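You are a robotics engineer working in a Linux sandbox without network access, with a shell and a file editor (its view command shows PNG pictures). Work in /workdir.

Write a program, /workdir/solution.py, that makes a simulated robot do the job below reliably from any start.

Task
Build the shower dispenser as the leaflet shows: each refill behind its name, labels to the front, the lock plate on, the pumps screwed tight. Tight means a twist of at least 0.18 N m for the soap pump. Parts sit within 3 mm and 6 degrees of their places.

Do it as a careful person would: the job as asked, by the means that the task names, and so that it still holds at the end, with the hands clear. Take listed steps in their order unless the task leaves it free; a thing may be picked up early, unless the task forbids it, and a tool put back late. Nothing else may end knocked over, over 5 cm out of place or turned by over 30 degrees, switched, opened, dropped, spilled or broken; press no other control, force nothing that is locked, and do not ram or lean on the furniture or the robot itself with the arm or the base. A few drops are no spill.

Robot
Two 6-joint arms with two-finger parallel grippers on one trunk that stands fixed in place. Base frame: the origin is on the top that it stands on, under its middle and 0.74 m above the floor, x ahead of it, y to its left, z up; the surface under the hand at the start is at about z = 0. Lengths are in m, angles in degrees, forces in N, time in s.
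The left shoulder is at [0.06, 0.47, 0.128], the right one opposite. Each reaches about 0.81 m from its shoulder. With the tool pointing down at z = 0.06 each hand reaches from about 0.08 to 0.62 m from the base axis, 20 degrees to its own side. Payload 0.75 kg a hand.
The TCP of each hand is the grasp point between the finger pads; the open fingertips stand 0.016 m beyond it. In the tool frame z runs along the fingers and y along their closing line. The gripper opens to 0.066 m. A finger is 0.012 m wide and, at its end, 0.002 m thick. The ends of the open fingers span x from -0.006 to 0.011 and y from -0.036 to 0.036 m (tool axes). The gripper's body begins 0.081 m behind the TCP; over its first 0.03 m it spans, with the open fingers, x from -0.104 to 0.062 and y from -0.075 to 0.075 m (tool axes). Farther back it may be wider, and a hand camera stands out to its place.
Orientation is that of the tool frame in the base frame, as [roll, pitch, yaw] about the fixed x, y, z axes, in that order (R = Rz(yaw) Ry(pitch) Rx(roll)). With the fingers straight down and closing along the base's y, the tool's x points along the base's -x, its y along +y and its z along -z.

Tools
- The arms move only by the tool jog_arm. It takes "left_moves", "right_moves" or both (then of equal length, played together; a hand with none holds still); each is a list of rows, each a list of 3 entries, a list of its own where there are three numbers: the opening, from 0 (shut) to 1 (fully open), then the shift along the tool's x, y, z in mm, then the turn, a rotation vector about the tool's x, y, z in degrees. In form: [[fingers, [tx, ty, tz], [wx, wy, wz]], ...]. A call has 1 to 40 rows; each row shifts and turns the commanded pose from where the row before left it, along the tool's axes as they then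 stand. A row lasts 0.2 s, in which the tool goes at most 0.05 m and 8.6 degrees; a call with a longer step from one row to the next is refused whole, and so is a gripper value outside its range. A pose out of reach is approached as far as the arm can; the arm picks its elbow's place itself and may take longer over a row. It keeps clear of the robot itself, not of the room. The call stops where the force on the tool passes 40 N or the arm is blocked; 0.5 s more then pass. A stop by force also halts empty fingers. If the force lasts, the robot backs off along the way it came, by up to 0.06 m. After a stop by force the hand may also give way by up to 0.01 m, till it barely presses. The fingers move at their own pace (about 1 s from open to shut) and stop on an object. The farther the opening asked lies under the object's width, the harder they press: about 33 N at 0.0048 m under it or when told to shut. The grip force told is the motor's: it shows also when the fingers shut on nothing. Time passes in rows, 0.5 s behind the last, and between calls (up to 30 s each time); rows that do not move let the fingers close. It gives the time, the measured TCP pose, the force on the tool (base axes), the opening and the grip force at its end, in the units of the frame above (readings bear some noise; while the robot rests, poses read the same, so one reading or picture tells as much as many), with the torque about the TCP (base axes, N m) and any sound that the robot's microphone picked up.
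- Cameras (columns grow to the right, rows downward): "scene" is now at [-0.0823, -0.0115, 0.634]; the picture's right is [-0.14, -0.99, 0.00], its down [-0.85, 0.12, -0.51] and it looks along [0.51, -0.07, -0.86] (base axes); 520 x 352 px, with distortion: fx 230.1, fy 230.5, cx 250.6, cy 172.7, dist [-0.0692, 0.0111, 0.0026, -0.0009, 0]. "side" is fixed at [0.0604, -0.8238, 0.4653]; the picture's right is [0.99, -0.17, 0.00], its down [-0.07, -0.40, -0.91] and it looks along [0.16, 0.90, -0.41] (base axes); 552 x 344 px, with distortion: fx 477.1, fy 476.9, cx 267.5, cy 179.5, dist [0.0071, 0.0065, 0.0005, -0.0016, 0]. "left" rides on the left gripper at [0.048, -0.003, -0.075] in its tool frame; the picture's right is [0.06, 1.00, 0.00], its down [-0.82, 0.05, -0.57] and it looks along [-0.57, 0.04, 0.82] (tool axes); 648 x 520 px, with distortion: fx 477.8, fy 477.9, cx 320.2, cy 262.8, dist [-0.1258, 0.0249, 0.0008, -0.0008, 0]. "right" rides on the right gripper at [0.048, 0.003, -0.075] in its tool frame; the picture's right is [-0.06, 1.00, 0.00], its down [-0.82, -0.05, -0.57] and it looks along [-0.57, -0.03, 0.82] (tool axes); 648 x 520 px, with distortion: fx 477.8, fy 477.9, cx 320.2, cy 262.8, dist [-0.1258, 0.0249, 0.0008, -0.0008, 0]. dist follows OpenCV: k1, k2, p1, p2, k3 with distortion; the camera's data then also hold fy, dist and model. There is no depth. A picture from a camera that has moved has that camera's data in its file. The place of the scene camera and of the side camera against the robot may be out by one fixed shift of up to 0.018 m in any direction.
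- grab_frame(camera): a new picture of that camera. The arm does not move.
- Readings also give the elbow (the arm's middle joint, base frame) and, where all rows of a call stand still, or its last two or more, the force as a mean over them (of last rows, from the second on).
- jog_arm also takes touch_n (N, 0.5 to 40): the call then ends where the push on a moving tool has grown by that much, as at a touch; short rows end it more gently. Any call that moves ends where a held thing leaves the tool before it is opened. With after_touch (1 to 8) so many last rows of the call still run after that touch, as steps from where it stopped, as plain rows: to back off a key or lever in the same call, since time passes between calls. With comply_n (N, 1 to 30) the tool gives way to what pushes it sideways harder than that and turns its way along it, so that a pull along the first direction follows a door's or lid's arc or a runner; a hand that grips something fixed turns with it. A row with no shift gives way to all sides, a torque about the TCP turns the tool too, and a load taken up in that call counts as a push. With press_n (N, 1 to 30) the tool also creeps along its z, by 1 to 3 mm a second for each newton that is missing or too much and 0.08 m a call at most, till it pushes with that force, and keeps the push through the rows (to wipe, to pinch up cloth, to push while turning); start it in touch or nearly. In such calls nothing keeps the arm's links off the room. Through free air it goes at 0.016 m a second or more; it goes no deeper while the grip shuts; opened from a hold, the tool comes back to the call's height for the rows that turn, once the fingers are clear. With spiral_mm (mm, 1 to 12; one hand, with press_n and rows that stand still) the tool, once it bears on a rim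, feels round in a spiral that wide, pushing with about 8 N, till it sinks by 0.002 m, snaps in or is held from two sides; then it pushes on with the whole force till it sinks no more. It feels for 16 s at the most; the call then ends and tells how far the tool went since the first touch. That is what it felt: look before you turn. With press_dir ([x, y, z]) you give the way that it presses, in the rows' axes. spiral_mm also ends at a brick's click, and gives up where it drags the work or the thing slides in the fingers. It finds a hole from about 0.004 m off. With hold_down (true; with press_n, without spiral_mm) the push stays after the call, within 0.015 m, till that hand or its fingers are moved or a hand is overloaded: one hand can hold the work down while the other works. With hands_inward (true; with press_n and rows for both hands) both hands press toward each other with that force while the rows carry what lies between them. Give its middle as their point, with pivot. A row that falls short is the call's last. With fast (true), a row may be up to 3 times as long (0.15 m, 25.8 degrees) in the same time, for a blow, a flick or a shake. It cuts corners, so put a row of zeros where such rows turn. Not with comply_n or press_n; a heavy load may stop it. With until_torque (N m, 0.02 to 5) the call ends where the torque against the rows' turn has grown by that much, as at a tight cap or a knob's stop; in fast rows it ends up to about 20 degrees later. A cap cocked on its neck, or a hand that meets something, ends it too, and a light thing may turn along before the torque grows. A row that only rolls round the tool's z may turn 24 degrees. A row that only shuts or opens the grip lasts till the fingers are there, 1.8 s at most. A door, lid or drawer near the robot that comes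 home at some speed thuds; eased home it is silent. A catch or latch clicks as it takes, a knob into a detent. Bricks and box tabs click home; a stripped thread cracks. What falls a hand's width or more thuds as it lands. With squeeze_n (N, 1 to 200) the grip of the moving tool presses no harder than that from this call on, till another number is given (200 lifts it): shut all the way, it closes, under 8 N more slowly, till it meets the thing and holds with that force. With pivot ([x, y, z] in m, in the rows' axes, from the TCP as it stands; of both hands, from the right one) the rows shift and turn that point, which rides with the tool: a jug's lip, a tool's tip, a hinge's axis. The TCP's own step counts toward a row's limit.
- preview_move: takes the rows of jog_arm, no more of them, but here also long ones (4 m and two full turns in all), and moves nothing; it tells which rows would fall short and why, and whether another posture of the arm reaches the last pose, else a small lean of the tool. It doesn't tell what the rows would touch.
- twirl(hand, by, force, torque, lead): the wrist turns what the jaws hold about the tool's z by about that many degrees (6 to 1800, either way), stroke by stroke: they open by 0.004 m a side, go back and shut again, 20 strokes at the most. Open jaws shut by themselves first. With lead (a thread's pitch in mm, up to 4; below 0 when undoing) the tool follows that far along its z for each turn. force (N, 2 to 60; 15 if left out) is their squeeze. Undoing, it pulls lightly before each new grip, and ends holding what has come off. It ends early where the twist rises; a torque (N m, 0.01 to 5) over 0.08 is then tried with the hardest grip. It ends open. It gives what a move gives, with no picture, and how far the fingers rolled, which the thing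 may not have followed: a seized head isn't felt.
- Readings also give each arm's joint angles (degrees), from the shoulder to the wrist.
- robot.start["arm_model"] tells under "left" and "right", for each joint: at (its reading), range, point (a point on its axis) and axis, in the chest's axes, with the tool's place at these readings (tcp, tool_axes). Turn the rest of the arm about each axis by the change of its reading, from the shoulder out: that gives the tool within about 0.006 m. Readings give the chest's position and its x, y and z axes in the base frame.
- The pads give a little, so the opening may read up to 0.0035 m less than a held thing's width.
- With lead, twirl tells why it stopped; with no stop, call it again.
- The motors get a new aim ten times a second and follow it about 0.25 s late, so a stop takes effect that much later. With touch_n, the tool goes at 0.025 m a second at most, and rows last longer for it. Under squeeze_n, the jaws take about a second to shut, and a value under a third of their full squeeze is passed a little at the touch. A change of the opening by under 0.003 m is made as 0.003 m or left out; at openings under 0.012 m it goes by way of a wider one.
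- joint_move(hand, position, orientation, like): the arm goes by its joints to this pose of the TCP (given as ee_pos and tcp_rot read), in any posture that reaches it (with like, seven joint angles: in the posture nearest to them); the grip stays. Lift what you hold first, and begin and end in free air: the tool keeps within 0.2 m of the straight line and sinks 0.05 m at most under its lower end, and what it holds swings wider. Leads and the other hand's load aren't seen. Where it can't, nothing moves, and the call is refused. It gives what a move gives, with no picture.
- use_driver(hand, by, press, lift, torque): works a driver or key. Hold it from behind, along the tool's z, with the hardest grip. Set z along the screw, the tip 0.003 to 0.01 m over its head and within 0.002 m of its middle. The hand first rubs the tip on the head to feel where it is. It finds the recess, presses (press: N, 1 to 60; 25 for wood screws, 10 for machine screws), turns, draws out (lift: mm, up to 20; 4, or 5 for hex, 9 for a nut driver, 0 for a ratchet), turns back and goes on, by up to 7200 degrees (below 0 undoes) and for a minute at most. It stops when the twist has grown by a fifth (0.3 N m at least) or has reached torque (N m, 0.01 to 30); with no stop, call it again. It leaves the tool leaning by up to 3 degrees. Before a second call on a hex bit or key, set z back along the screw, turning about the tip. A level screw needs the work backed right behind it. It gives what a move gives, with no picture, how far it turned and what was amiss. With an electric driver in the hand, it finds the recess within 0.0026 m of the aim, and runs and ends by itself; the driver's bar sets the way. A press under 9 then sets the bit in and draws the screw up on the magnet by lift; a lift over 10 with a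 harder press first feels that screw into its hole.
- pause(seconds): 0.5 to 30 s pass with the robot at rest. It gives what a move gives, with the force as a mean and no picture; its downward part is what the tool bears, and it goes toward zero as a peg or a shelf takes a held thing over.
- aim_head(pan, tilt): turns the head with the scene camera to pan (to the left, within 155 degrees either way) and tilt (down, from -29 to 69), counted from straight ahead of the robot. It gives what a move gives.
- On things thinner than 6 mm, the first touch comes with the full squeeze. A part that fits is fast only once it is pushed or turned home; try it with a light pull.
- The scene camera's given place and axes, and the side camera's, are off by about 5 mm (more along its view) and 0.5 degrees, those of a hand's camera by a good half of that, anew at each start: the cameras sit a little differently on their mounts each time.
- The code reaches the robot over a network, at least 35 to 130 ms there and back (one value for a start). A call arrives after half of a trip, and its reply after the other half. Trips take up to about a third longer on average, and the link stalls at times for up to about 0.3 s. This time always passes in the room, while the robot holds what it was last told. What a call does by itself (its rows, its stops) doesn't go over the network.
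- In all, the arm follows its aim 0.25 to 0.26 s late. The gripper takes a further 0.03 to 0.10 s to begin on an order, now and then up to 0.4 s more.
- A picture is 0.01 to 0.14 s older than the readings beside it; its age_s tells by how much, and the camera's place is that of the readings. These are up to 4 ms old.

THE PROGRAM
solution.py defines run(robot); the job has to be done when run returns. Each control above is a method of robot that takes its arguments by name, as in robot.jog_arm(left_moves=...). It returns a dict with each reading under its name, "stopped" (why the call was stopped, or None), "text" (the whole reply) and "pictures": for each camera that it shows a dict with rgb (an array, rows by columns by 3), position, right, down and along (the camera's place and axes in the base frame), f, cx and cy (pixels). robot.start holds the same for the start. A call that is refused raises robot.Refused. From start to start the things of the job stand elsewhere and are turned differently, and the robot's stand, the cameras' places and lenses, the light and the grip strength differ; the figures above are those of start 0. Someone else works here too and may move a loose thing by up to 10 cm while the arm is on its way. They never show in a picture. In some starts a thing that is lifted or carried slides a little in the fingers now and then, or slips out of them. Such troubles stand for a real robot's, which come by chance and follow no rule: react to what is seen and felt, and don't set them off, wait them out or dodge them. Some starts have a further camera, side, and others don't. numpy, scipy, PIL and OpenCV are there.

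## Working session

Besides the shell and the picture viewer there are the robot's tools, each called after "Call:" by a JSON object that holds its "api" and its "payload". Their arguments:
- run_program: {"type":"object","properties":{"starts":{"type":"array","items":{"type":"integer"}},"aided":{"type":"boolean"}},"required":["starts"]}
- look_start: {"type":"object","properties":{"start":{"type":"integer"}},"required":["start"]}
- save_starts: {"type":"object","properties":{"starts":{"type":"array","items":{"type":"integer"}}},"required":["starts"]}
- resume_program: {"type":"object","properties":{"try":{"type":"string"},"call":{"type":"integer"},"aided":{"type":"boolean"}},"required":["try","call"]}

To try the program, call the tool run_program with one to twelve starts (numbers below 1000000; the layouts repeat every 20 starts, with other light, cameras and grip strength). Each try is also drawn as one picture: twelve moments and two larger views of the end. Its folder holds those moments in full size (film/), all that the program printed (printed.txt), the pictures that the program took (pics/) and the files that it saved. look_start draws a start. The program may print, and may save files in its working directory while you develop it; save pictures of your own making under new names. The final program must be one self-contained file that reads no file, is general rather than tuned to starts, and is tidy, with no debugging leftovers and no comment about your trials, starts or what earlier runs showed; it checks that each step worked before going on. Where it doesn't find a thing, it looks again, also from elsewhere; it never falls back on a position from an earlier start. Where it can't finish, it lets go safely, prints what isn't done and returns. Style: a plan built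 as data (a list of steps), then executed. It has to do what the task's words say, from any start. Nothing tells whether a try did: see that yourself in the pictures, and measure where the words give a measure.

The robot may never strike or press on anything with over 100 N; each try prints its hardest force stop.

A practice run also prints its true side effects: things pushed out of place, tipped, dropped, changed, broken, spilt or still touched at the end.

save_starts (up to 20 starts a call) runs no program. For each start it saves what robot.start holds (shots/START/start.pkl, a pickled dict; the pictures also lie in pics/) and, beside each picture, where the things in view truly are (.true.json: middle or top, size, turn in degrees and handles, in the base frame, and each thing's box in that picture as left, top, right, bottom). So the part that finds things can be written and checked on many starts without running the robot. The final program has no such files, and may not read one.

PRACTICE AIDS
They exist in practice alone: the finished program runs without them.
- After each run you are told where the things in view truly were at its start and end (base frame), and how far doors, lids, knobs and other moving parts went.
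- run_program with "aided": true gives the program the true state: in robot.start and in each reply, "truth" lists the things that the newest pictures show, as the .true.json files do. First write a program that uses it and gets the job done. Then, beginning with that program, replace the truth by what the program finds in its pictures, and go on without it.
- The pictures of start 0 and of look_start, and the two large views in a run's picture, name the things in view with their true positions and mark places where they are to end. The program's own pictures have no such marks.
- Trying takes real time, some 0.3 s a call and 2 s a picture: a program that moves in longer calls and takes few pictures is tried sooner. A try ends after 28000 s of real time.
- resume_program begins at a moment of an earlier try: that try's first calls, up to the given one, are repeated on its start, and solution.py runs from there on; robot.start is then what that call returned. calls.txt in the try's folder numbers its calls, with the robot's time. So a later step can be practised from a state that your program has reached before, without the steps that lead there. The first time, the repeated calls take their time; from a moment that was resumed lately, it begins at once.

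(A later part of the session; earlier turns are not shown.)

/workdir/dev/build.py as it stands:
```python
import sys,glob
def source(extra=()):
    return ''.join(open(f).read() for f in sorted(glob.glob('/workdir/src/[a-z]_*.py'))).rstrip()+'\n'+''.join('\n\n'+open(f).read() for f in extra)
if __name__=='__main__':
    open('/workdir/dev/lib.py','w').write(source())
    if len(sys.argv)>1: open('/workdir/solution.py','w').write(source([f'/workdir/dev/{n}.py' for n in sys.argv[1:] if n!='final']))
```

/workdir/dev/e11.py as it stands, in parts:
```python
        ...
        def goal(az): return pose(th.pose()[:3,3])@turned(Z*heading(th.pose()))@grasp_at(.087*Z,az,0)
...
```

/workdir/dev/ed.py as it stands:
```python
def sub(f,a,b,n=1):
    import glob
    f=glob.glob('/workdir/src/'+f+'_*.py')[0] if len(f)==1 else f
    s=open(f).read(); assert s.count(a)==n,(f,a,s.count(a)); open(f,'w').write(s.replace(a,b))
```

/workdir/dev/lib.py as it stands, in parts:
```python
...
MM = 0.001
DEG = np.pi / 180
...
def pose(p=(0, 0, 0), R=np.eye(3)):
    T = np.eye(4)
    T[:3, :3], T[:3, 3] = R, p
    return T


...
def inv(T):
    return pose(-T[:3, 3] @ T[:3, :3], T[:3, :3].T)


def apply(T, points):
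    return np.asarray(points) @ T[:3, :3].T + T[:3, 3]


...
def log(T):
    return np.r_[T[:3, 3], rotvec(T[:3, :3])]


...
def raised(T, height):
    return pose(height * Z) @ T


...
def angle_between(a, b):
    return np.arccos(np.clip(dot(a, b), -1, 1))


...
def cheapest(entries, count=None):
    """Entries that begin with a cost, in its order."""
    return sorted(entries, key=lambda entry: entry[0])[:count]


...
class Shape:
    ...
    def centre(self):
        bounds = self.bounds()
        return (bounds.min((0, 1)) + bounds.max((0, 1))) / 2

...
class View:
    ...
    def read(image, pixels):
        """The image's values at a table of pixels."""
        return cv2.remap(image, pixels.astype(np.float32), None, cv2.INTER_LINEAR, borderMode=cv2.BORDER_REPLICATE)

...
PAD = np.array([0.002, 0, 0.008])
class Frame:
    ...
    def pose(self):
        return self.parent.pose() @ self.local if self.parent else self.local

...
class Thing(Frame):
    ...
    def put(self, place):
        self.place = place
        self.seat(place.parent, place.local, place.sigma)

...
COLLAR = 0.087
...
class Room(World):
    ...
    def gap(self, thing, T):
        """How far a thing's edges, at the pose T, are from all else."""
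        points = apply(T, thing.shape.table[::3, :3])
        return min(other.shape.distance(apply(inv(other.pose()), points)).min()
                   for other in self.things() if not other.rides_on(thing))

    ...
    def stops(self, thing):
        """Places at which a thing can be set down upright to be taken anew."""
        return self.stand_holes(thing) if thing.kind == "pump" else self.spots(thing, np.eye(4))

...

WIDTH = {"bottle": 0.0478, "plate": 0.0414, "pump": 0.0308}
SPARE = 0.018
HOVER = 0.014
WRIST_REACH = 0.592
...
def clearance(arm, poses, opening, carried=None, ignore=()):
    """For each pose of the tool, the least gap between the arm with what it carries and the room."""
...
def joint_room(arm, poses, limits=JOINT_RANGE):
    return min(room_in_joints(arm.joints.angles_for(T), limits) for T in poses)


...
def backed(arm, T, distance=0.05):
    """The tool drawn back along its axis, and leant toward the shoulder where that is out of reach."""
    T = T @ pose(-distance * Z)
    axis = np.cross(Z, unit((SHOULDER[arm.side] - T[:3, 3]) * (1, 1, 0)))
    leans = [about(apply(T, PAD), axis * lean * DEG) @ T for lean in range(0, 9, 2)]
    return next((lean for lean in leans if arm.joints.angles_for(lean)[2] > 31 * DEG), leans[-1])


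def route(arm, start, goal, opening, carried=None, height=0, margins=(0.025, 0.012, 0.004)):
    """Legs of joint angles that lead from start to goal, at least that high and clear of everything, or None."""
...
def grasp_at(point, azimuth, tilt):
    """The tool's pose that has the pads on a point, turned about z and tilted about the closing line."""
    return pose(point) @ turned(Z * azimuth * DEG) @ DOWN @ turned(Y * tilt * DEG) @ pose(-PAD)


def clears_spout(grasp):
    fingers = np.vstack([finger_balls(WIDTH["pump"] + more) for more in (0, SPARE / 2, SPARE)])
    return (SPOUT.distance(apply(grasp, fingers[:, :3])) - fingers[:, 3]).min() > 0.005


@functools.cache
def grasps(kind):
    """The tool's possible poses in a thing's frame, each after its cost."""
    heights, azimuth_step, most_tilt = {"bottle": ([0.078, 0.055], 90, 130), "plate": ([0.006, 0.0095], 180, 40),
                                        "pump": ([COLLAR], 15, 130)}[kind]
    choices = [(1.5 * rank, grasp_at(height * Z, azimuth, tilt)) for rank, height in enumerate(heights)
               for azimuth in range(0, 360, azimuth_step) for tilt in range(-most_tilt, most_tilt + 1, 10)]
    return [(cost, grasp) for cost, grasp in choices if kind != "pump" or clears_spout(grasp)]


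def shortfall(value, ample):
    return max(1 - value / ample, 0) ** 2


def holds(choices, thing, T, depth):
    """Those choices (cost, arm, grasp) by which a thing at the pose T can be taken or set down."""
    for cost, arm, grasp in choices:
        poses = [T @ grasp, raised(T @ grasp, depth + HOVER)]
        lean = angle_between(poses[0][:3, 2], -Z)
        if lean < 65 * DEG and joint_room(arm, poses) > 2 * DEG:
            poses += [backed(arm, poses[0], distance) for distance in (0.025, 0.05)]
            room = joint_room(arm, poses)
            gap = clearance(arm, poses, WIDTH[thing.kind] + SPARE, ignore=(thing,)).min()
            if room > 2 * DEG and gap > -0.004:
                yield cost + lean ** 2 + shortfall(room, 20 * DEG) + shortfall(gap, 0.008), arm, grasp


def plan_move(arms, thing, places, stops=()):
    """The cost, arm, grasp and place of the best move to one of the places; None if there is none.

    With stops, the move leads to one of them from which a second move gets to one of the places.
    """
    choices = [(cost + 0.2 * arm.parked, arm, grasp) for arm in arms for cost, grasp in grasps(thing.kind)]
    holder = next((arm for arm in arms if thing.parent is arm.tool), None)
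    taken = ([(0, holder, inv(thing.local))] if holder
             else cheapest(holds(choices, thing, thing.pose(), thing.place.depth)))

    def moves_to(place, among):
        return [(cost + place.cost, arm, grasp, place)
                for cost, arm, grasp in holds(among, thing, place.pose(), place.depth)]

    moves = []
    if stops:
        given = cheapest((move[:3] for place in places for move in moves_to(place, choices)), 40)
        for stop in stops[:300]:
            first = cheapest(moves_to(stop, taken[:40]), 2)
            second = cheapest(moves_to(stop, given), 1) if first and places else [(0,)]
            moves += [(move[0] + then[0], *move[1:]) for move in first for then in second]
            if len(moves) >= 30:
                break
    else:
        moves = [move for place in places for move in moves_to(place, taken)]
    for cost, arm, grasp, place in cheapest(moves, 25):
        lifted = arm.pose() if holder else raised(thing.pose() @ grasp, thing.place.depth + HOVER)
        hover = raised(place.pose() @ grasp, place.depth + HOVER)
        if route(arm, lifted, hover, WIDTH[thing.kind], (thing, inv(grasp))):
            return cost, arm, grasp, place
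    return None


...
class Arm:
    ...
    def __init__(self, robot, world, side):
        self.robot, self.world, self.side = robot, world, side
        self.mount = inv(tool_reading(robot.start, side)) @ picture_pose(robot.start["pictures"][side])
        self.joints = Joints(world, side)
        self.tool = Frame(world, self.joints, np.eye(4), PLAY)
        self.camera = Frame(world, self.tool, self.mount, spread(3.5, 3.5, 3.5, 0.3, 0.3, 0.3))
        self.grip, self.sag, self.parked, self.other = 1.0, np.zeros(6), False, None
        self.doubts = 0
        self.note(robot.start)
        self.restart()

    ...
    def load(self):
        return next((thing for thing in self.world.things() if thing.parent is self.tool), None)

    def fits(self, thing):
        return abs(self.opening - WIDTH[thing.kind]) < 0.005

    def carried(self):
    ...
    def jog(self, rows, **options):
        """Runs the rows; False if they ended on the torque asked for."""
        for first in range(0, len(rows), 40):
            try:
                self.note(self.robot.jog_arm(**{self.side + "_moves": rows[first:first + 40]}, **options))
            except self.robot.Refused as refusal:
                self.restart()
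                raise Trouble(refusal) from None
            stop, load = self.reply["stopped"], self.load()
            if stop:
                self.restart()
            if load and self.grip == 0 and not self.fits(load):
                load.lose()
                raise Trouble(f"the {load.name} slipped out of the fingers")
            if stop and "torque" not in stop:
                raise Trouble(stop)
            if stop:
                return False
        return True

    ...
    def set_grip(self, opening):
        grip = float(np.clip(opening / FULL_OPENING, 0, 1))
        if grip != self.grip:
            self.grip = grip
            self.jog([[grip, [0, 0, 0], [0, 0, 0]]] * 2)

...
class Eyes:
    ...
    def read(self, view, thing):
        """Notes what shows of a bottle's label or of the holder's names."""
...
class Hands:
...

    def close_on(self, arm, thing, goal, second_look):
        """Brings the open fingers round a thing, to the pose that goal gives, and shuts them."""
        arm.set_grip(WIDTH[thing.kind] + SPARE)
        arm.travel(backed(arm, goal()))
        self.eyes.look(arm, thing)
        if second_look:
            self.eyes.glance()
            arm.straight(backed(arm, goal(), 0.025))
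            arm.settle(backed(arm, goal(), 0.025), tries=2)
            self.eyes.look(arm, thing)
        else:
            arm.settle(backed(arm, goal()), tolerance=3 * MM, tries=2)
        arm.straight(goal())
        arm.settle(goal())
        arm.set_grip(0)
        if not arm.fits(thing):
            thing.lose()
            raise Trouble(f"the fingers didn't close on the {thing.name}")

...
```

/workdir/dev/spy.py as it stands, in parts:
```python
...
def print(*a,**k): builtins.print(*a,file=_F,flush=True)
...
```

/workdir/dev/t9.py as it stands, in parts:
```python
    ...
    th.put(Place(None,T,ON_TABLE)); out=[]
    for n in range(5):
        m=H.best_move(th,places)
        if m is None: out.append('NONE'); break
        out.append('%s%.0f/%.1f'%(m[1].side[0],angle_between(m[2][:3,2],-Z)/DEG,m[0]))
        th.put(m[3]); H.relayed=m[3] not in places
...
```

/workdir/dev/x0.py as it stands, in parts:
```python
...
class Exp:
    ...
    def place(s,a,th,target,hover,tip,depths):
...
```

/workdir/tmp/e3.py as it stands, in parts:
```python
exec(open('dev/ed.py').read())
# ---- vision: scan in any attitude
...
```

```bash
cd /workdir && grep -n -B12 -A6 "slipped" runs/019_start3/spy.txt | cut -c1-200 | head -50; echo; sed -n 88,125p runs/020_start11/spy.txt | cut -c1-200; echo; sed -n 40,75p runs/021_start14/spy.txt | cut -c1-200; grep -h -B3 -A3 "slipped\|left the tool" runs/009_start5/printed.txt runs/012_start5/printed.txt | cut -c1-200 | head -30
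```

```text
#167 t=254 cpu=45 STEP see the conditioner label in front
#167 t=254 cpu=45 STEP see the shampoo label in front
#167 t=254 cpu=45 STEP put the lock plate on
#167  pick lock plate right tilt 0
#174   see *lock  0.69{2.3 0.6 0.1 -0.2 t0/0}
#177   see *lock  0.70{2.3 0.6 0.2 -0.2 t0/0}
#182   see *lock  0.70{1.8 0.6 0.3 -0.2 t1/1}
#182   picked 0.0414 in hand [ 2.05 -0.07 -2.6  -0.74  0.58 -0.05]
#182  set_down lock plate on holder [360.34 -49.24 113.6 ]
#186   see *lock  0.75{1.8 1.1 0.6 0.4 t1/1}
#187   vague 1.28
#187   peek
#190   see lock  0.69 body  0.87 *holde 0.74{2.4 0.8 -0.0 0.1 t0/0}
  # 191 jog_arm STOP stopped in row 6 (right hand): the held thing left the tool; the commanded pose is now the measured one
put the lock plate on: the lock plate slipped out of the fingers
#196   detect lock plate 0.72 (None, array([234., -80.,  16.]))
#196  pick lock plate right tilt 20
#199   see *lock  0.62{2.5 1.1 0.3 0.2 t5/6} holde 0.92
#203   see *lock  0.66{2.4 1.3 -0.0 0.1 t6/6}
#208   see *lock  0.72{2.7 1.6 0.7 0.0 t5/5}
#208   picked 0.0414 in hand [ 1.08  0.03  0.94  0.29 -0.11  0.07]
#208  set_down lock plate on holder [360.45 -49.48 113.6 ]
#212   see *lock  0.67{1.9 0.7 0.9 0.3 t2/4}
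#213   vague 1.38
#213   peek
#216   see condi 0.86 lock  0.71 *holde 0.89{2.4 0.5 0.0 0.1 t0/0}
#219   see *lock  0.65{2.4 1.6 2.5 -0.2 t0/1}
#219   lower from [-0.08  0.03 36.85  0.35 -0.03 -0.28]
#232   lowered [-0.95  0.63  4.11  1.35  1.36  0.06] [2.0, 0.7, 12.4]
#233   see *lock  0.83{2.4 1.5 2.2 0.0 t2/1} *holde 0.69{2.5 0.5 -0.0 0.1 t0/0} condi 0.70
#236   see *lock  0.75{2.5 2.8 1.1 -0.1 t1/0} holde 0.94 body  0.81 condi 0.94 pump  0.84
#236   set [-0.39  0.63  1.5   0.28  0.72 -0.11]
#236 t=357 cpu=54 STEP set a pump on the shampoo
#236  pick pump right tilt 30
#240   see pump  0.80 *pump 0.69{3.2 1.1 -0.4 0.5 t2/2} pump 0.88
#243   see pump  0.87 *pump 0.74{3.3 1.1 -0.2 0.6 t2/2} pump 0.89
#248   see pump  0.83 pump 0.88 *pump 0.70{2.6 -1.7 1.4 -0.4 t2/2}
#248   picked 0.0291 in hand [-1.2  -5.64  1.73 -3.06  0.86 -0.67]

put the body wash behind its name: the body wash slipped out of the fingers
#55   detect body wash 0.90 (None, array([243.73, 129.23,  23.9 ]))
#57   see *body  0.83{2.4 -0.5 -1.4 -1.7 t89/90} lock  0.82 holde 0.94 condi 0.94
#63   see lock  0.77 *body  0.88{2.3 -4.5 0.4 -2.7 t89/90} holde 0.72
#63  pick body wash left tilt 50
#67   see *body  0.68{2.1 -2.2 0.5 0.3 t90/90} holde 0.74 shamp 0.86 lock  0.73
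#72   see *body  0.63{2.2 -1.9 0.4 0.5 t90/90} holde 0.74 shamp 0.90
#78   see *body  0.69{0.8 -1.8 0.4 -0.4 t90/90} shamp 0.85
#78   picked 0.0475 in hand [ 0.27  1.24  1.2  -0.43 -0.12  0.11]
#78  set_down body wash on None [240. 120.   0.]
#82   see *body  0.67{2.5 -0.4 1.2 0.4 t0/0} holde 0.87
#86   see *body  0.70{1.9 -0.5 0.2 0.3 t0/0} holde 0.79
#86   lower from [-0.39  0.21 13.23  0.06 -0.08  0.3 ]
#90   lowered [ 0.02 -2.55  0.55 -0.8  -0.08 -0.25] [-1.3, 7.8, 6.8]
#91   see *body  0.68{1.9 -0.7 0.5 -0.3 t1/1} holde 0.86
#94   see *body  0.70{1.1 -1.1 -0.1 -1.1 t0/0} holde 0.88
#94   set [-0.03 -1.1  -0.07  0.02 -0.03 -1.11]
#94  pick body wash right tilt 20
#101   see condi 0.73 *body  0.68{1.2 -1.1 -0.1 -1.2 t0/0}
#106   see *body  0.67{1.2 -1.2 -0.1 -1.3 t0/0} condi 0.70
#111   see *body  0.70{1.1 -1.4 0.3 -1.6 t1/0} condi 0.74
#111   picked 0.0473 in hand [ -0.45  -0.06 -26.96  -0.02  -0.74   0.68]
#111  set_down body wash on holder [ 389.78 -163.87   14.04]
  # 112 jog_arm STOP stopped in row 7 (right hand): the held thing left the tool; the commanded pose is now the measured one
put the body wash behind its name: the body wash slipped out of the fingers
#115   detect body wash 0.85 (None, array([128.4 , 100.91,  23.9 ]))
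#118   see lock  0.72 holde 0.96 *body  0.89{1.3 -1.0 -0.5 -0.3 t90/90} pump  0.30
put the body wash behind its name: no grasp leads there
put the body wash behind its name: no grasp leads there
put the body wash behind its name: no grasp leads there
put the body wash behind its name: no grasp leads there
put the body wash behind its name: no grasp leads there
put the body wash behind its name: no grasp leads there
FAILED put the body wash behind its name
#122 t=251 cpu=71 STEP clear the hands
Not done: put the body wash behind its name; put the conditioner behind its name; put the shampoo behind its name; see the body wash label in front; see the conditioner label in front; see the shampoo
#145 look left lifted lock pl 67 0.66 0
     lock plate true [100.  21.  45.] -93.0 0 est-true [ 0.09 -0.34  1.2 ] yaw -93.0 tilt 0.9
  in hand [-0.2  -0.04  1.53  1.17 -0.28  0.13] 0.0413
  # 146 jog_arm STOP stopped in row 5 (left hand): the held thing left the tool; the commanded pose is now the measured one
#149 look left hover lock pl 25 0.36 3!
     lock plate true [86. 34. 19.] -100.0 0 est-true [155.06 -31.06 131.51] yaw -108.5 tilt 0.4
#150 look left settled lock pl 26 0.39 2!
--
T 8 39.9 0.11 0.0267 172.0 [72.0, 72.0]
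T 9 43.8 0.17 0.0262 172.0 [72.0, 72.0]
T 10 47.8 0.21 0.0251 172.0 [72.0, 72.0]
  # 143 jog_arm STOP stopped in row 3 (right hand): the held thing left the tool; the commanded pose is now the measured one
T 11 52.3 -0.01 0.0 172.0 [72.0, 72.0]
T 12 56.2 0.09 0.0 172.0 [72.0, 72.0]
T 13 60.3 0.08 0.0 172.0 [72.0, 72.0]
```

```bash
cd /workdir && grep -n -B8 -A8 "left the tool" runs/019_start3/spy.txt | cut -c1-180 | head -40; cat > tmp/slips.py <<'E'
import pickle,glob,numpy as np
for d in sorted(glob.glob('/workdir/runs/0[12][0-9]_start*')):
    try: L=pickle.load(open(d+'/log.pkl','rb'))
    except Exception: continue
    for i,(n,k,o) in enumerate(L):
        if o.get('stopped') and 'held thing' in o['stopped']:
            s='left' if 'left_moves' in k else 'right'
            j=i
            while j>0 and not (L[j][0]=='jog_arm' and s+'_moves' in L[j][1] and L[j][1][s+'_moves'][0][0]>0): j-=1
            j+=1
            while L[j][0]!='jog_arm' or L[j][1][s+'_moves'][0][0]>0: j+=1
            path=np.array([x[2][s+'_ee_pos'] for x in L[j:i+1] if x[0]=='jog_arm'])
            print(d[-12:],i,'t since grip %.1f'%(o['time_s']-L[j][2]['time_s']),'path %.3f'%np.linalg.norm(np.diff(path,axis=0),axis=1).sum(),'from',path[0],'at',path[-1])
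E
python tmp/slips.py
```

```text
277-#809 t=1010 cpu=85 STEP see the shampoo label in front
278-#809 t=1010 cpu=85 STEP put the lock plate on
279-#809  pick lock plate right tilt 0
280-#815   see *lock  0.71{-1.0 0.4 0.1 -0.1 t0/0}
281-#820   see *lock  0.75{-1.1 0.5 0.1 -0.1 t0/0}
282-#826   see *lock  0.73{-1.2 0.4 -0.2 -0.2 t0/0}
283-#826   picked 0.0415 in hand [-0.21 -0.11  0.53 -0.39 -0.07  0.03]
284-#826  set_down lock plate on holder [ 383.59 -101.28  113.29]
285:  # 829 jog_arm STOP stopped in row 3 (right hand): the held thing left the tool; the commanded pose is now the measured one
286:put the lock plate on: stopped in row 3 (right hand): the held thing left the tool; the commanded pose is now the measured one
287-#834   detect lock plate 0.45 ('holder', array([ 383.59, -101.28,  113.29]))
288-#836   see holde 0.73 pump  0.75 pump 0.72 pump 0.76 pump 0.87 shamp 0.53 body  0.51 condi 0.55
289-#836   detect lock plate 0.57 ('holder', array([ 384.14, -101.11,  113.19]))
290-#838   see holde 0.65 pump  0.75 pump 0.81 pump 0.78 pump 0.85 shamp 0.51 body  0.48 condi 0.52
291-#838   detect lock plate 0.55 ('holder', array([ 383.79, -101.11,  113.15]))
292-#840   see 
293-#840   detect lock plate 0.07 (None, array([506., 152.,   0.]))
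294-#842   see holde 0.84
s/012_start5 143 t since grip 19.8 path 0.016 from [0.238  0.0107 0.1432] at [0.2258 0.0086 0.1454]
s/019_start3 829 t since grip 11.7 path 0.407 from [ 0.196  -0.0674  0.0307] at [ 0.3863 -0.1018  0.1661]
/020_start11 191 t since grip 12.3 path 0.607 from [ 0.2107 -0.0102  0.0286] at [ 0.3583 -0.0538  0.1716]
/021_start14 112 t since grip 5.0 path 0.165 from [0.2414 0.116  0.0877] at [0.2228 0.0661 0.2418]
```

```bash
cd /workdir && cat > tmp/e4.py <<'E'
exec(open('dev/ed.py').read())
sub('f','''WIDTH = {"bottle": 0.0478, "plate": 0.0414, "pump": 0.0308}
''','''WIDTH = {"bottle": 0.0478, "neck": 0.0208, "plate": 0.0414, "pump": 0.0308, "tube": 0.006}
# Where a thing can be gripped: the cost, the point (x, z), the step between azimuths and the most tilt.
GRIPS = {
    "bottle": [(0, (0, 0.078), 90, 130), (1.5, (0, 0.055), 90, 130), (4, (0, 0.025), 90, 140),
               (5, (0, 0.111), 15, 130)],
    "plate": [(0, (0, 0.006), 180, 40), (1.5, (0, 0.0095), 180, 40),
              *((4 + 20 * abs(x), (x, 0.0095), 180, 50) for x in (-0.12, -0.08, -0.04, 0.04, 0.08, 0.12))],
    "pump": [(0, (0, COLLAR), 15, 130), (4, (0, 0.063), 15, 140), (5, (0, 0.038), 15, 140), (6, (0, 0.012), 15, 140)],
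}
AWKWARD = 4
''')
sub('f','''@functools.cache
def grasps(kind):
    """The tool's possible poses in a thing's frame, each after its cost."""
    heights, azimuth_step, most_tilt = {"bottle": ([0.078, 0.055], 90, 130), "plate": ([0.006, 0.0095], 180, 40),
                                        "pump": ([COLLAR], 15, 130)}[kind]
    choices = [(1.5 * rank, grasp_at(height * Z, azimuth, tilt)) for rank, height in enumerate(heights)
               for azimuth in range(0, 360, azimuth_step) for tilt in range(-most_tilt, most_tilt + 1, 10)]
    return [(cost, grasp) for cost, grasp in choices if kind != "pump" or clears_spout(grasp)]
''','''def width_at(thing, grasp):
    height = apply(grasp, PAD)[2]
    thin = {"bottle": height > 0.1 and "neck", "pump": height < 0.072 and "tube"}.get(thing.kind)
    return WIDTH[thin or thing.kind]


@functools.cache
def grasps(kind):
    """The tool's possible poses in a thing's frame, each after its cost."""
    choices = [(cost, grasp_at((x, 0, z), azimuth, tilt)) for cost, (x, z), step, most in GRIPS[kind]
               for azimuth in range(0, 360, step) for tilt in range(-most, most + 1, 10)
               if cost < AWKWARD or kind == "plate" or abs(tilt) > 30]
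    return [(cost, grasp) for cost, grasp in choices if kind != "pump" or clears_spout(grasp)]
''')
sub('f','''gap = clearance(arm, poses, WIDTH[thing.kind] + SPARE, ignore=(thing,)).min()''','''gap = clearance(arm, poses, width_at(thing, grasp) + SPARE, ignore=(thing,)).min()''')
sub('f','''    With stops, the move leads to one of them from which a second move gets to one of the places.
    """
    choices = [(cost + 0.2 * arm.parked, arm, grasp) for arm in arms for cost, grasp in grasps(thing.kind)]
    holder = next((arm for arm in arms if thing.parent is arm.tool), None)
    taken = ([(0, holder, inv(thing.local))] if holder
             else cheapest(holds(choices, thing, thing.pose(), thing.place.depth)))
''','''    With stops, the move leads to one of them from which a second move gets to one of the places;
    only such a first move may use an awkward grasp.
    """
    choices = [(cost + 0.2 * arm.parked, arm, grasp) for arm in arms for cost, grasp in grasps(thing.kind)]
    handy = [choice for choice in choices if choice[0] < AWKWARD]
    holder = next((arm for arm in arms if thing.parent is arm.tool), None)
    taken = ([(0, holder, inv(thing.local))] if holder
             else cheapest(holds(choices if stops else handy, thing, thing.pose(), thing.place.depth)))
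''')
sub('f','moves_to(place, choices)), 40)','moves_to(place, handy)), 40)')
sub('f','route(arm, lifted, hover, WIDTH[thing.kind], (thing, inv(grasp)))','route(arm, lifted, hover, width_at(thing, grasp), (thing, inv(grasp)))')
sub('g','''        self.doubts = 0
''','''        self.width, self.doubts = 0, 0
''')
sub('g','''    def fits(self, thing):
        return abs(self.opening - WIDTH[thing.kind]) < 0.005
''','''    def gripping(self):
        """Whether the fingers stand as far apart as the thing that they were shut on is wide."""
        return abs(self.opening - self.width) < min(0.005, 0.75 * self.width)
''')
sub('g','not self.fits(load)','not self.gripping()')
sub('i','''    def close_on(self, arm, thing, goal, second_look):
        """Brings the open fingers round a thing, to the pose that goal gives, and shuts them."""
        arm.set_grip(WIDTH[thing.kind] + SPARE)
''','''    def close_on(self, arm, thing, goal, second_look):
        """Brings the open fingers round a thing, to the pose that goal gives, and shuts them."""
        arm.width = width_at(thing, inv(thing.pose()) @ goal())
        arm.set_grip(arm.width + SPARE)
''')
sub('i','if not arm.fits(thing):','if not arm.gripping():')
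sub('i','''        arm.set_grip(WIDTH[thing.kind] + SPARE)
        thing.put(place)''','''        arm.set_grip(arm.width + SPARE)
        thing.put(place)''')
E
python tmp/e4.py && python dev/build.py && sed -i "s|out.append('%s%.0f/%.1f'%(m\[1\].side\[0\],angle_between(m\[2\]\[:3,2\],-Z)/DEG,m\[0\]))|out.append('%s%.0f@%.0f/%.1f'%(m[1].side[0],angle_between(m[2][:3,2],-Z)/DEG,np.abs(apply(m[2],PAD)).max()/MM,m[0]))|" dev/t9.py
export OMP_NUM_THREADS=1 OPENBLAS_NUM_THREADS=1; (timeout 570 python dev/t9.py 0 pump 24 > tmp/t9b.txt 2>&1 & (timeout 300 python dev/t9.py 0 plate 24 > tmp/t9c.txt 2>&1;  timeout 270 python dev/t9.py 0 bottle 20 > tmp/t9a.txt 2>&1); wait); cat tmp/t9b.txt; grep -v "[0-9]/[0-9.]* OK [0-2]s" tmp/t9c.txt tmp/t9a.txt -h
```

```text
137 pump [ 0.2  -0.23] gap 1 NONE 19s
129 pump [ 0.18 -0.1 ] gap 26 NONE 25s
129 pump [ 0.28 -0.15] gap 16 l50@87/4.3 OK 4s
135 pump [ 0.32 -0.21] gap 4 NONE 26s
136 pump [ 0.13 -0.21] gap 3 NONE 20s
122 pump [ 0.21 -0.02] gap 3 NONE 28s
127 pump [ 0.22 -0.18] gap 28 r60@87/8.1 OK 4s
135 pump [ 0.27 -0.14] gap 12 NONE 28s
134 pump [ 0.23 -0.09] gap 2 NONE 24s
137 pump [ 0.19 -0.1 ] gap 7 NONE 25s
133 pump [ 0.18 -0.19] gap 34 NONE 32s
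134 pump [ 0.29 -0.12] gap 17 NONE 21s
121 pump [ 0.34 -0.11] gap 7 NONE 21s
122 pump [ 0.13 -0.17] gap 36 l50@87/2.1 OK 1s
134 pump [ 0.27 -0.44] gap 8 NONE 22s
139 pump [ 0.27 -0.14] gap 8 NONE 24s
120 pump [ 0.06 -0.31] gap 12 r50@87/2.5 up r30@87/0.8 OK 5s
132 pump [ 0.3  -0.22] gap 6 l50@87/2.4 OK 1s
139 pump [ 0.28 -0.11] gap 11 r50@87/2.3 up r20@87/0.4 OK 5s
130 pump [ 0.2 -0.2] gap 19 NONE 21s
120 pump [ 0.08 -0.22] gap 25 NONE 18s
139 pump [ 0.18 -0.21] gap 7 NONE 23s
128 pump [ 0.26 -0.21] gap 19 r60@87/1.9 OK 0s
137 pump [ 0.26 -0.26] gap 20 r60@87/2.6 up r20@87/0.6 OK 6s
125 plate [0.19 0.12] gap 12 l0@80/9.9 up l10@6/2.1 OK 6s
133 plate [ 0.29 -0.07] gap 10 r20@10/4.4 OK 4s
137 plate [ 0.08 -0.04] gap 3 NONE 24s
132 plate [0.29 0.04] gap 8 l0@80/10.5 up l30@6/2.5 OK 4s
139 plate [0.31 0.14] gap 2 l20@10/6.2 up l10@6/2.2 OK 11s
126 plate [ 0.11 -0.02] gap 38 r20@40/9.9 up r0@6/1.9 OK 4s
133 plate [ 0.32 -0.02] gap 8 r20@120/12.4 up l30@6/2.7 OK 4s
120 plate [ 0.26 -0.03] gap 13 l10@120/11.6 up l30@6/2.5 OK 3s
138 plate [ 0.25 -0.05] gap 2 NONE 22s
128 plate [0.18 0.08] gap 2 NONE 28s
137 bottle [0.43 0.18] gap 104 l60@78/2.6 up l20@78/0.4 OK 3s
132 bottle [0.3  0.07] gap 11 l60@111/7.4 up l10@78/0.3 OK 4s
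131 bottle [0.3  0.16] gap 30 l40@78/3.0 up l40@78/1.2 OK 4s
134 bottle [0.37 0.14] gap 22 l60@25/6.7 up l10@78/0.3 OK 4s
127 bottle [0.34 0.19] gap 10 l50@78/4.0 up l0@78/0.2 OK 5s
129 bottle [0.34 0.26] gap 24 l60@55/4.6 up l0@78/0.2 OK 6s
129 bottle [0.38 0.21] gap 18 l60@25/7.7 up l0@78/0.2 OK 5s
130 bottle [0.31 0.21] gap 28 l60@55/4.1 up l0@78/0.2 OK 4s
137 bottle [0.4  0.06] gap 18 r50@78/5.7 OK 6s
121 bottle [0.37 0.22] gap 81 l60@78/2.5 up l30@78/0.7 OK 3s
127 bottle [0.48 0.06] gap 26 r50@78/3.7 up r0@78/0.2 OK 4s
120 bottle [0.23 0.11] gap 2 NONE 31s
136 bottle [0.2  0.13] gap 7 l50@55/3.8 up l10@78/0.3 OK 5s
130 bottle [0.42 0.16] gap 4 NONE 34s
131 bottle [0.3  0.15] gap 24 l60@78/3.1 up l0@78/0.2 OK 4s
```

```bash
cd /workdir && python - <<'E'
s=open('dev/t9.py').read()
i=s.index("    for n in range(5):")
s=s[:i]+'''    ch=[(c,a,g) for a in arms for c,g in grasps(kind)]
    tk=cheapest(holds(ch,th,T,0))
    best=[]
    for c,a,g in ch:
        P=[T@g]; lean=angle_between(P[0][:3,2],-Z)
        if lean<65*DEG and joint_room(a,P)>2*DEG:
            best.append((-clearance(a,P,width_at(th,g)+SPARE,ignore=(th,))[0],a.side[0],round(apply(g,PAD)[2]/MM),round(lean/DEG),round(joint_room(a,[raised(P[0],HOVER),backed(a,P[0])])/DEG)))
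    print(d[-3:],np.round(apply(T,th.shape.centre())[:2],2),'yaw %.0f'%(np.arctan2(T[1,2],T[0,2])/DEG),'gap %.0f'%(w.gap(th,T)/MM),len(tk),len(best),[(round(-b[0]/MM),)+b[1:] for b in cheapest(best,3)],flush=True)
'''
open('tmp/t9d.py','w').write(s)
E
export OMP_NUM_THREADS=1 OPENBLAS_NUM_THREADS=1; python tmp/t9d.py 0 pump 24
```

```text
137 [ 0.2  -0.23] yaw 34 gap 1 205 597 [(6, 'r', 12, 41, 7), (5, 'r', 63, 7, 24), (5, 'r', 38, 7, 26)]
129 [ 0.18 -0.1 ] yaw -30 gap 26 288 810 [(6, 'r', 12, 41, 38), (6, 'r', 38, 41, 44), (6, 'r', 12, 41, 44)]
129 [ 0.28 -0.15] yaw 162 gap 16 74 686 [(6, 'r', 38, 41, 24), (6, 'r', 12, 41, 21), (6, 'r', 38, 41, 35)]
135 [ 0.32 -0.21] yaw 95 gap 4 53 587 [(4, 'r', 87, 7, 27), (4, 'r', 87, 12, 25), (3, 'r', 87, 8, 40)]
136 [ 0.13 -0.21] yaw -44 gap 3 288 643 [(6, 'r', 63, 41, 39), (6, 'r', 38, 41, 36), (6, 'r', 63, 41, 32)]
122 [ 0.21 -0.02] yaw -60 gap 3 122 856 [(4, 'l', 12, 41, 6), (3, 'l', 12, 50, 9), (2, 'l', 63, 23, 14)]
127 [ 0.22 -0.18] yaw -40 gap 28 413 720 [(6, 'l', 63, 41, 6), (6, 'r', 63, 41, 45), (6, 'l', 38, 41, 12)]
135 [ 0.27 -0.14] yaw 161 gap 12 90 700 [(6, 'r', 38, 41, 26), (6, 'r', 12, 41, 23), (6, 'r', 12, 41, 35)]
134 [ 0.23 -0.09] yaw -17 gap 2 313 807 [(4, 'l', 87, 12, 20), (4, 'r', 87, 12, 41), (4, 'l', 87, 21, 23)]
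137 [ 0.19 -0.1 ] yaw -33 gap 7 208 807 [(5, 'l', 63, 7, 15), (5, 'r', 63, 7, 45), (5, 'l', 63, 31, 28)]
133 [ 0.18 -0.19] yaw -140 gap 34 410 678 [(6, 'r', 63, 41, 21), (6, 'r', 63, 41, 14), (6, 'l', 38, 41, 5)]
134 [ 0.29 -0.12] yaw -64 gap 17 220 718 [(6, 'r', 12, 41, 7), (6, 'l', 63, 41, 11), (6, 'r', 63, 41, 28)]
121 [ 0.34 -0.11] yaw -83 gap 7 70 653 [(2, 'r', 63, 23, 29), (2, 'r', 63, 23, 9), (2, 'r', 63, 25, 15)]
122 [ 0.13 -0.17] yaw 38 gap 36 371 717 [(6, 'r', 63, 41, 23), (6, 'r', 38, 41, 21), (6, 'r', 12, 41, 19)]
134 [ 0.27 -0.44] yaw 106 gap 8 193 521 [(6, 'r', 63, 41, 31), (5, 'r', 63, 7, 26), (5, 'r', 63, 7, 26)]
139 [ 0.27 -0.14] yaw -52 gap 8 317 728 [(6, 'l', 63, 41, 10), (6, 'r', 63, 41, 26), (6, 'l', 38, 41, 8)]
120 [ 0.06 -0.31] yaw 53 gap 12 199 439 [(6, 'r', 63, 41, 33), (5, 'r', 63, 7, 15), (5, 'r', 63, 7, 15)]
132 [ 0.3  -0.22] yaw 129 gap 6 78 601 [(6, 'r', 63, 41, 45), (4, 'r', 63, 31, 47), (4, 'l', 87, 41, 5)]
139 [ 0.28 -0.11] yaw -140 gap 11 254 702 [(6, 'r', 63, 41, 10), (6, 'r', 38, 41, 9), (5, 'l', 38, 7, 4)]
130 [ 0.2 -0.2] yaw -104 gap 19 232 679 [(5, 'r', 63, 7, 13), (5, 'r', 38, 7, 11), (5, 'r', 12, 31, 8)]
120 [ 0.08 -0.22] yaw -78 gap 25 324 663 [(6, 'l', 63, 41, 3), (6, 'r', 63, 41, 26), (6, 'r', 63, 41, 27)]
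139 [ 0.18 -0.21] yaw -42 gap 7 374 681 [(6, 'l', 63, 41, 11), (6, 'r', 63, 41, 35), (6, 'l', 38, 41, 16)]
128 [ 0.26 -0.21] yaw 99 gap 19 218 612 [(6, 'l', 63, 41, 8), (6, 'r', 63, 41, 21), (6, 'r', 63, 41, 28)]
137 [ 0.26 -0.26] yaw 150 gap 20 79 588 [(6, 'r', 63, 41, 29), (5, 'r', 12, 12, 46), (5, 'r', 63, 21, 28)]
```

```bash
cd /workdir && cat > tmp/e5.py <<'E'
exec(open('dev/ed.py').read())
sub('f','''        poses = [T @ grasp, raised(T @ grasp, depth + HOVER)]
        lean = angle_between(poses[0][:3, 2], -Z)
        if lean < 65 * DEG and joint_room(arm, poses) > 2 * DEG:
            poses += [backed(arm, poses[0], distance) for distance in (0.025, 0.05)]
            room = joint_room(arm, poses)
            gap = clearance(arm, poses, width_at(thing, grasp) + SPARE, ignore=(thing,)).min()
            if room > 2 * DEG and gap > -0.004:
                yield cost + lean ** 2 + shortfall(room, 20 * DEG) + shortfall(gap, 0.008), arm, grasp
''','''        P, opening = T @ grasp, width_at(thing, grasp) + SPARE
        lean, lowest_tip = np.arccos(max(min(-P[2, 2], 1), -1)), P[2] @ FINGERTIP - abs(P[2, 1]) * opening / 2
        if lean < 65 * DEG and lowest_tip > -0.003 and joint_room(arm, [P]) > 2 * DEG:
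            poses = [P, raised(P, depth + HOVER), backed(arm, P, 0.025), backed(arm, P)]
            room = joint_room(arm, poses)
            gap = clearance(arm, poses, opening, ignore=(thing,)).min() if room > 2 * DEG else -1
            if gap > -0.004:
                yield cost + lean ** 2 + shortfall(room, 20 * DEG) + shortfall(gap, 0.008), arm, grasp
''')
sub('f','''SPARE = 0.018
''','''FINGERTIP = np.array([0.004, 0, 0.016, 1])
SPARE = 0.018
''')
sub('f','''    height = apply(grasp, PAD)[2]
''','''    height = grasp[2, :3] @ PAD + grasp[2, 3]
''')
sub('f','''    def moves_to(place, among):
        return [(cost + place.cost, arm, grasp, place)
                for cost, arm, grasp in holds(among, thing, place.pose(), place.depth)]

    moves = []
    if stops:
        given = cheapest((move[:3] for place in places for move in moves_to(place, handy)), 40)
        for stop in stops[:300]:
            first = cheapest(moves_to(stop, taken[:40]), 2)
            second = cheapest(moves_to(stop, given), 1) if first and places else [(0,)]
            moves += [(move[0] + then[0], *move[1:]) for move in first for then in second]
            if len(moves) >= 30:
                break
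    else:
        moves = [move for place in places for move in moves_to(place, taken)]
''','''    def moves_to(goals, among, count=None):
        found = ((cost + place.cost, arm, grasp, place) for place in goals
                 for cost, arm, grasp in holds(among, thing, place.pose(), place.depth))
        return cheapest(itertools.islice(found, count))

    moves = [] if stops else moves_to(places, taken)
    if stops and taken:
        given = cheapest(move[:3] for choice in handy for move in moves_to(places, [choice], 1))
        for stop in stops[:400]:
            second = moves_to([stop], given, 6)[:1] if places else [(0,)]
            moves += [(move[0] + then[0], *move[1:]) for then in second for move in moves_to([stop], taken, 8)[:2]]
            if len(moves) >= 30:
                break
''')
E
python tmp/e5.py && python dev/build.py
export OMP_NUM_THREADS=1 OPENBLAS_NUM_THREADS=1; (timeout 570 python dev/t9.py 0 pump 24 > tmp/t9b.txt 2>&1 & (timeout 570 python dev/t7.py 0 20 > tmp/t7b.txt 2>&1); wait); cat tmp/t9b.txt; grep -o "^...\|[A-Za-z0-9/.]*(relay[^)]*)\|[0-9]*s$" tmp/t7b.txt | tr '\n' ' '
```

```text
137 pump [ 0.2  -0.23] gap 1 r100@87/4.0 bed r40@87/2.2 OK 8s
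129 pump [ 0.18 -0.1 ] gap 26 r90@87/4.1 bed l60@87/2.6 OK 9s
129 pump [ 0.28 -0.15] gap 16 l50@87/4.3 OK 4s
135 pump [ 0.32 -0.21] gap 4 r90@87/3.9 bed r50@87/2.1 OK 8s
136 pump [ 0.13 -0.21] gap 3 r110@87/4.4 bed l40@87/2.1 OK 9s
122 pump [ 0.21 -0.02] gap 3 l90@63/7.8 bed l50@87/1.7 OK 9s
127 pump [ 0.22 -0.18] gap 28 r60@87/4.2 up r40@87/1.2 OK 4s
135 pump [ 0.27 -0.14] gap 12 r90@87/8.2 bed l50@87/2.3 OK 9s
134 pump [ 0.23 -0.09] gap 2 l100@87/3.4 bed l50@87/1.7 OK 8s
137 pump [ 0.19 -0.1 ] gap 7 r100@87/5.2 bed r60@87/8.9 OK 10s
133 pump [ 0.18 -0.19] gap 34 r90@87/3.5 bed l50@87/1.9 OK 21s
134 pump [ 0.29 -0.12] gap 17 r130@87/4.6 bed l60@87/2.0 OK 8s
121 pump [ 0.34 -0.11] gap 7 r90@63/8.8 bed r60@87/2.0 OK 8s
122 pump [ 0.13 -0.17] gap 36 l50@87/2.1 OK 0s
134 pump [ 0.27 -0.44] gap 8 r100@87/3.9 bed r50@87/1.8 OK 7s
139 pump [ 0.27 -0.14] gap 8 r90@87/3.6 bed r50@87/2.3 OK 8s
120 pump [ 0.06 -0.31] gap 12 r50@87/2.5 up r30@87/0.8 OK 5s
132 pump [ 0.3  -0.22] gap 6 l50@87/2.4 OK 0s
139 pump [ 0.28 -0.11] gap 11 r50@87/2.3 up r20@87/0.4 OK 5s
130 pump [ 0.2 -0.2] gap 19 r90@87/3.7 bed l60@87/2.2 OK 8s
120 pump [ 0.08 -0.22] gap 25 r90@87/4.8 bed r50@87/3.0 OK 8s
139 pump [ 0.18 -0.21] gap 7 r90@87/3.1 bed r50@87/2.3 OK 7s
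128 pump [ 0.26 -0.21] gap 19 r60@87/1.9 OK 0s
137 pump [ 0.26 -0.26] gap 20 r60@87/2.6 up r20@87/0.6 OK 4s
120 12s 121 NONE(relay l0/2.2) 14s 122 12s 123 NONE(relay l0/2.6) 13s 124 l60/3.1(relay r0/1.9) 13s 125 12s 126 11s 127 11s 128 r60/3.7(relay r0/2.6) 13s 129 12s 130 r50/3.2(relay r0/1.4) 14s 131 11s 132 11s 133 NONE(relay l0/2.9) 14s 134 r40/3.1(relay l0/1.4) 14s 135 NONE(relay r60/2.4) 15s 136 12s 137 11s 138 11s 139 11s 
```

```bash
cd /workdir && python dev/build.py dbg spy drop && cp solution.py dev/old/022.py
```

```text
(no output)
```

Call:
{"api": "run_program", "payload": {"starts": [14,16,17,19,5,6], "aided": true}}

```text
start 14: the program ran to its end; ended at 1525 s after 995 calls; force stops 0; side effects: none; picture: runs/022_start14/film.png
truly, at the start (base frame, m): dispenser holder middle [0.378, -0.083, 0.07], turned -82.0 degrees; shampoo refill middle [0.388, 0.13, 0.06], turned -101.0 degrees; conditioner refill middle [0.256, 0.245, 0.06], turned -98.0 degrees; body wash refill middle [0.297, 0.143, 0.06], turned -66.0 degrees; lock plate middle [0.195, -0.073, 0.019], turned -72.0 degrees; soap pump middle [0.296, -0.356, 0.07], turned 22.0 degrees; soap pump middle [0.356, -0.332, 0.07], turned 22.0 degrees; soap pump middle [0.417, -0.306, 0.07], turned 22.0 degrees; pump stand middle [0.353, -0.324, 0.037], turned -68.0 degrees; plate rest middle [0.195, -0.073, 0.008], turned -72.0 degrees; leaflet middle [0.618, -0.073, 0.133], turned -101.0 degrees
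truly, at the end (base frame, m): dispenser holder middle [0.378, -0.083, 0.07], turned -82.0 degrees; shampoo refill middle [0.367, -0.004, 0.074], turned -83.0 degrees; conditioner refill middle [0.378, -0.083, 0.074], turned -83.0 degrees; body wash refill middle [0.389, -0.163, 0.074], turned -84.0 degrees; lock plate middle [0.379, -0.083, 0.117], turned 98.0 degrees; soap pump middle [0.375, -0.077, 0.104], turned -148.0 degrees; soap pump middle [0.383, -0.163, 0.104], turned -84.0 degrees; soap pump middle [0.374, -0.002, 0.104], turned 115.0 degrees; pump stand middle [0.352, -0.324, 0.037], turned -68.0 degrees; plate rest middle [0.195, -0.073, 0.008], turned -72.0 degrees
The dispenser is built. END calls 996 cpu 195

start 16: the program ran to its end; ended at 1139 s after 628 calls; force stops 0; side effects: none; picture: runs/022_start16/film.png
truly, at the start (base frame, m): dispenser holder middle [0.308, -0.041, 0.07], turned 94.0 degrees; shampoo refill middle [0.354, 0.152, 0.06], turned 0.0 degrees; conditioner refill middle [0.243, 0.344, 0.06], turned 26.0 degrees; body wash refill middle [0.266, 0.195, 0.06], turned -72.0 degrees; lock plate middle [0.17, -0.054, 0.019], turned -103.0 degrees; soap pump middle [0.135, -0.32, 0.07], turned 15.0 degrees; soap pump middle [0.197, -0.304, 0.07], turned 15.0 degrees; soap pump middle [0.261, -0.287, 0.07], turned 15.0 degrees; pump stand middle [0.196, -0.296, 0.037], turned -75.0 degrees; leaflet middle [0.578, -0.009, 0.133], turned -87.0 degrees; plate rest middle [0.17, -0.054, 0.008], turned -103.0 degrees
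truly, at the end (base frame, m): dispenser holder middle [0.308, -0.041, 0.07], turned 94.0 degrees; shampoo refill middle [0.312, -0.121, 0.074], turned 92.0 degrees; conditioner refill middle [0.308, -0.041, 0.074], turned 92.0 degrees; body wash refill middle [0.303, 0.039, 0.074], turned 92.0 degrees; lock plate middle [0.308, -0.041, 0.117], turned -86.0 degrees; soap pump middle [0.319, -0.12, 0.104], turned 94.0 degrees; soap pump middle [0.309, 0.039, 0.104], turned 93.0 degrees; soap pump middle [0.314, -0.041, 0.104], turned 94.0 degrees; pump stand middle [0.196, -0.298, 0.037], turned -75.0 degrees
The dispenser is built. END calls 629 cpu 222

start 17: the program ran to its end; ended at 1084 s after 617 calls; force stops 0; side effects: none; picture: runs/022_start17/film.png
truly, at the start (base frame, m): dispenser holder middle [0.299, -0.07, 0.07], turned 92.0 degrees; shampoo refill middle [0.412, 0.08, 0.06], turned -82.0 degrees; conditioner refill middle [0.438, 0.279, 0.06], turned 4.0 degrees; body wash refill middle [0.227, 0.145, 0.06], turned 127.0 degrees; lock plate middle [0.168, -0.086, 0.019], turned -100.0 degrees; soap pump middle [0.187, -0.344, 0.07], turned -18.0 degrees; soap pump middle [0.248, -0.364, 0.07], turned -18.0 degrees; soap pump middle [0.311, -0.384, 0.07], turned -18.0 degrees; leaflet middle [0.544, -0.192, 0.133], turned -82.0 degrees; pump stand middle [0.251, -0.356, 0.037], turned -108.0 degrees; plate rest middle [0.168, -0.086, 0.008], turned -100.0 degrees
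truly, at the end (base frame, m): dispenser holder middle [0.299, -0.07, 0.07], turned 92.0 degrees; shampoo refill middle [0.302, -0.15, 0.074], turned 90.0 degrees; conditioner refill middle [0.299, -0.07, 0.074], turned 90.0 degrees; body wash refill middle [0.296, 0.01, 0.074], turned 90.0 degrees; lock plate middle [0.3, -0.07, 0.117], turned 92.0 degrees; soap pump middle [0.306, -0.069, 0.104], turned 93.0 degrees; soap pump middle [0.309, -0.15, 0.104], turned 91.0 degrees; soap pump middle [0.303, 0.01, 0.104], turned 90.0 degrees; pump stand middle [0.25, -0.359, 0.037], turned -108.0 degrees; leaflet middle [0.544, -0.192, 0.133], turned -82.0 degrees; plate rest middle [0.166, -0.085, 0.008], turned -100.0 degrees
The dispenser is built. END calls 618 cpu 222

start 19: the program ran to its end; ended at 620 s after 256 calls; force stops 0; side effects: none; picture: runs/022_start19/film.png
truly, at the start (base frame, m): dispenser holder middle [0.376, -0.005, 0.07], turned 89.0 degrees; shampoo refill middle [0.368, 0.204, 0.06], turned 169.0 degrees; conditioner refill middle [0.32, 0.368, 0.06], turned -126.0 degrees; body wash refill middle [0.187, 0.263, 0.06], turned -72.0 degrees; lock plate middle [0.264, 0.005, 0.019], turned -83.0 degrees; soap pump middle [0.269, -0.262, 0.07], turned 10.0 degrees; soap pump middle [0.333, -0.25, 0.07], turned 10.0 degrees; soap pump middle [0.398, -0.239, 0.07], turned 10.0 degrees; pump stand middle [0.332, -0.242, 0.037], turned -80.0 degrees; plate rest middle [0.264, 0.005, 0.008], turned -83.0 degrees; leaflet middle [0.608, 0.001, 0.133], turned -91.0 degrees
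truly, at the end (base frame, m): dispenser holder middle [0.376, -0.005, 0.07], turned 89.0 degrees; shampoo refill middle [0.375, -0.085, 0.074], turned 89.0 degrees; conditioner refill middle [0.376, -0.005, 0.074], turned 89.0 degrees; body wash refill middle [0.377, 0.075, 0.074], turned 89.0 degrees; lock plate middle [0.312, 0.009, 0.003], turned -90.0 degrees; soap pump middle [0.269, -0.262, 0.07], turned 10.0 degrees; soap pump middle [0.333, -0.25, 0.07], turned 10.0 degrees; soap pump middle [0.398, -0.239, 0.07], turned 10.0 degrees; pump stand middle [0.332, -0.242, 0.037], turned -80.0 degrees
Not done: put the lock plate on; set a pump on the body wash; screw the body wash pump tight; set a pump on the conditioner; screw the conditioner pump tight; set a pump on the shampoo; screw the shampoo pump tight END calls 257 cpu 302

start 5: the program ran to its end; ended at 1770 s after 441 calls; force stops 0; side effects: soap plate was dropped, not set down; picture: runs/022_start5/film.png
truly, at the start (base frame, m): dispenser holder middle [0.24, 0.003, 0.07], turned 72.0 degrees; shampoo refill middle [0.216, 0.25, 0.06], turned 0.0 degrees; conditioner refill middle [0.215, 0.331, 0.06], turned -75.0 degrees; body wash refill middle [0.014, 0.17, 0.06], turned -100.0 degrees; lock plate middle [0.101, 0.018, 0.019], turned -93.0 degrees; soap pump middle [0.08, -0.233, 0.07], turned 6.0 degrees; soap pump middle [0.143, -0.226, 0.07], turned 6.0 degrees; soap pump middle [0.209, -0.219, 0.07], turned 6.0 degrees; leaflet middle [0.467, 0.048, 0.133], turned -93.0 degrees; pump stand middle [0.143, -0.218, 0.037], turned -84.0 degrees; plate rest middle [0.101, 0.018, 0.008], turned -93.0 degrees
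truly, at the end (base frame, m): dispenser holder middle [0.24, 0.003, 0.07], turned 72.0 degrees; shampoo refill middle [0.215, -0.073, 0.074], turned 72.0 degrees; conditioner refill middle [0.24, 0.003, 0.074], turned 72.0 degrees; body wash refill middle [0.266, 0.079, 0.074], turned 71.0 degrees; lock plate middle [0.272, 0.035, 0.061], turned 150.0 degrees; soap pump middle [0.08, -0.233, 0.07], turned 6.0 degrees; soap pump middle [0.143, -0.226, 0.07], turned 6.0 degrees; soap pump middle [0.209, -0.219, 0.07], turned 6.0 degrees; pump stand middle [0.143, -0.218, 0.037], turned -84.0 degrees; leaflet middle [0.481, 0.048, 0.133], turned -92.0 degrees
Not done: put the lock plate on; set a pump on the body wash; screw the body wash pump tight; set a pump on the conditioner; screw the conditioner pump tight; set a pump on the shampoo; screw the shampoo pump tight END calls 442 cpu 1182

start 6: the program ran to its end; ended at 1134 s after 584 calls; force stops 0; side effects: none; picture: runs/022_start6/film.png
truly, at the start (base frame, m): dispenser holder middle [0.351, -0.079, 0.07], turned -96.0 degrees; shampoo refill middle [0.407, 0.166, 0.06], turned 2.0 degrees; conditioner refill middle [0.371, 0.271, 0.06], turned -75.0 degrees; body wash refill middle [0.27, 0.185, 0.06], turned -120.0 degrees; lock plate middle [0.234, -0.015, 0.019], turned -83.0 degrees; soap pump middle [0.281, -0.345, 0.07], turned 5.0 degrees; soap pump middle [0.345, -0.339, 0.07], turned 5.0 degrees; soap pump middle [0.411, -0.333, 0.07], turned 5.0 degrees; pump stand middle [0.345, -0.331, 0.037], turned -85.0 degrees; plate rest middle [0.234, -0.015, 0.008], turned -83.0 degrees; leaflet middle [0.622, -0.108, 0.133], turned -94.0 degrees
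truly, at the end (base frame, m): dispenser holder middle [0.351, -0.079, 0.07], turned -96.0 degrees; shampoo refill middle [0.359, 0.001, 0.074], turned -98.0 degrees; conditioner refill middle [0.351, -0.079, 0.074], turned -98.0 degrees; body wash refill middle [0.342, -0.158, 0.074], turned -98.0 degrees; lock plate middle [0.351, -0.079, 0.117], turned -96.0 degrees; soap pump middle [0.336, -0.158, 0.104], turned -96.0 degrees; soap pump middle [0.352, 0.002, 0.104], turned -97.0 degrees; soap pump middle [0.344, -0.078, 0.104], turned -95.0 degrees; pump stand middle [0.344, -0.332, 0.037], turned -85.0 degrees; leaflet middle [0.622, -0.108, 0.133], turned -94.0 degrees
The dispenser is built. END calls 585 cpu 230
```

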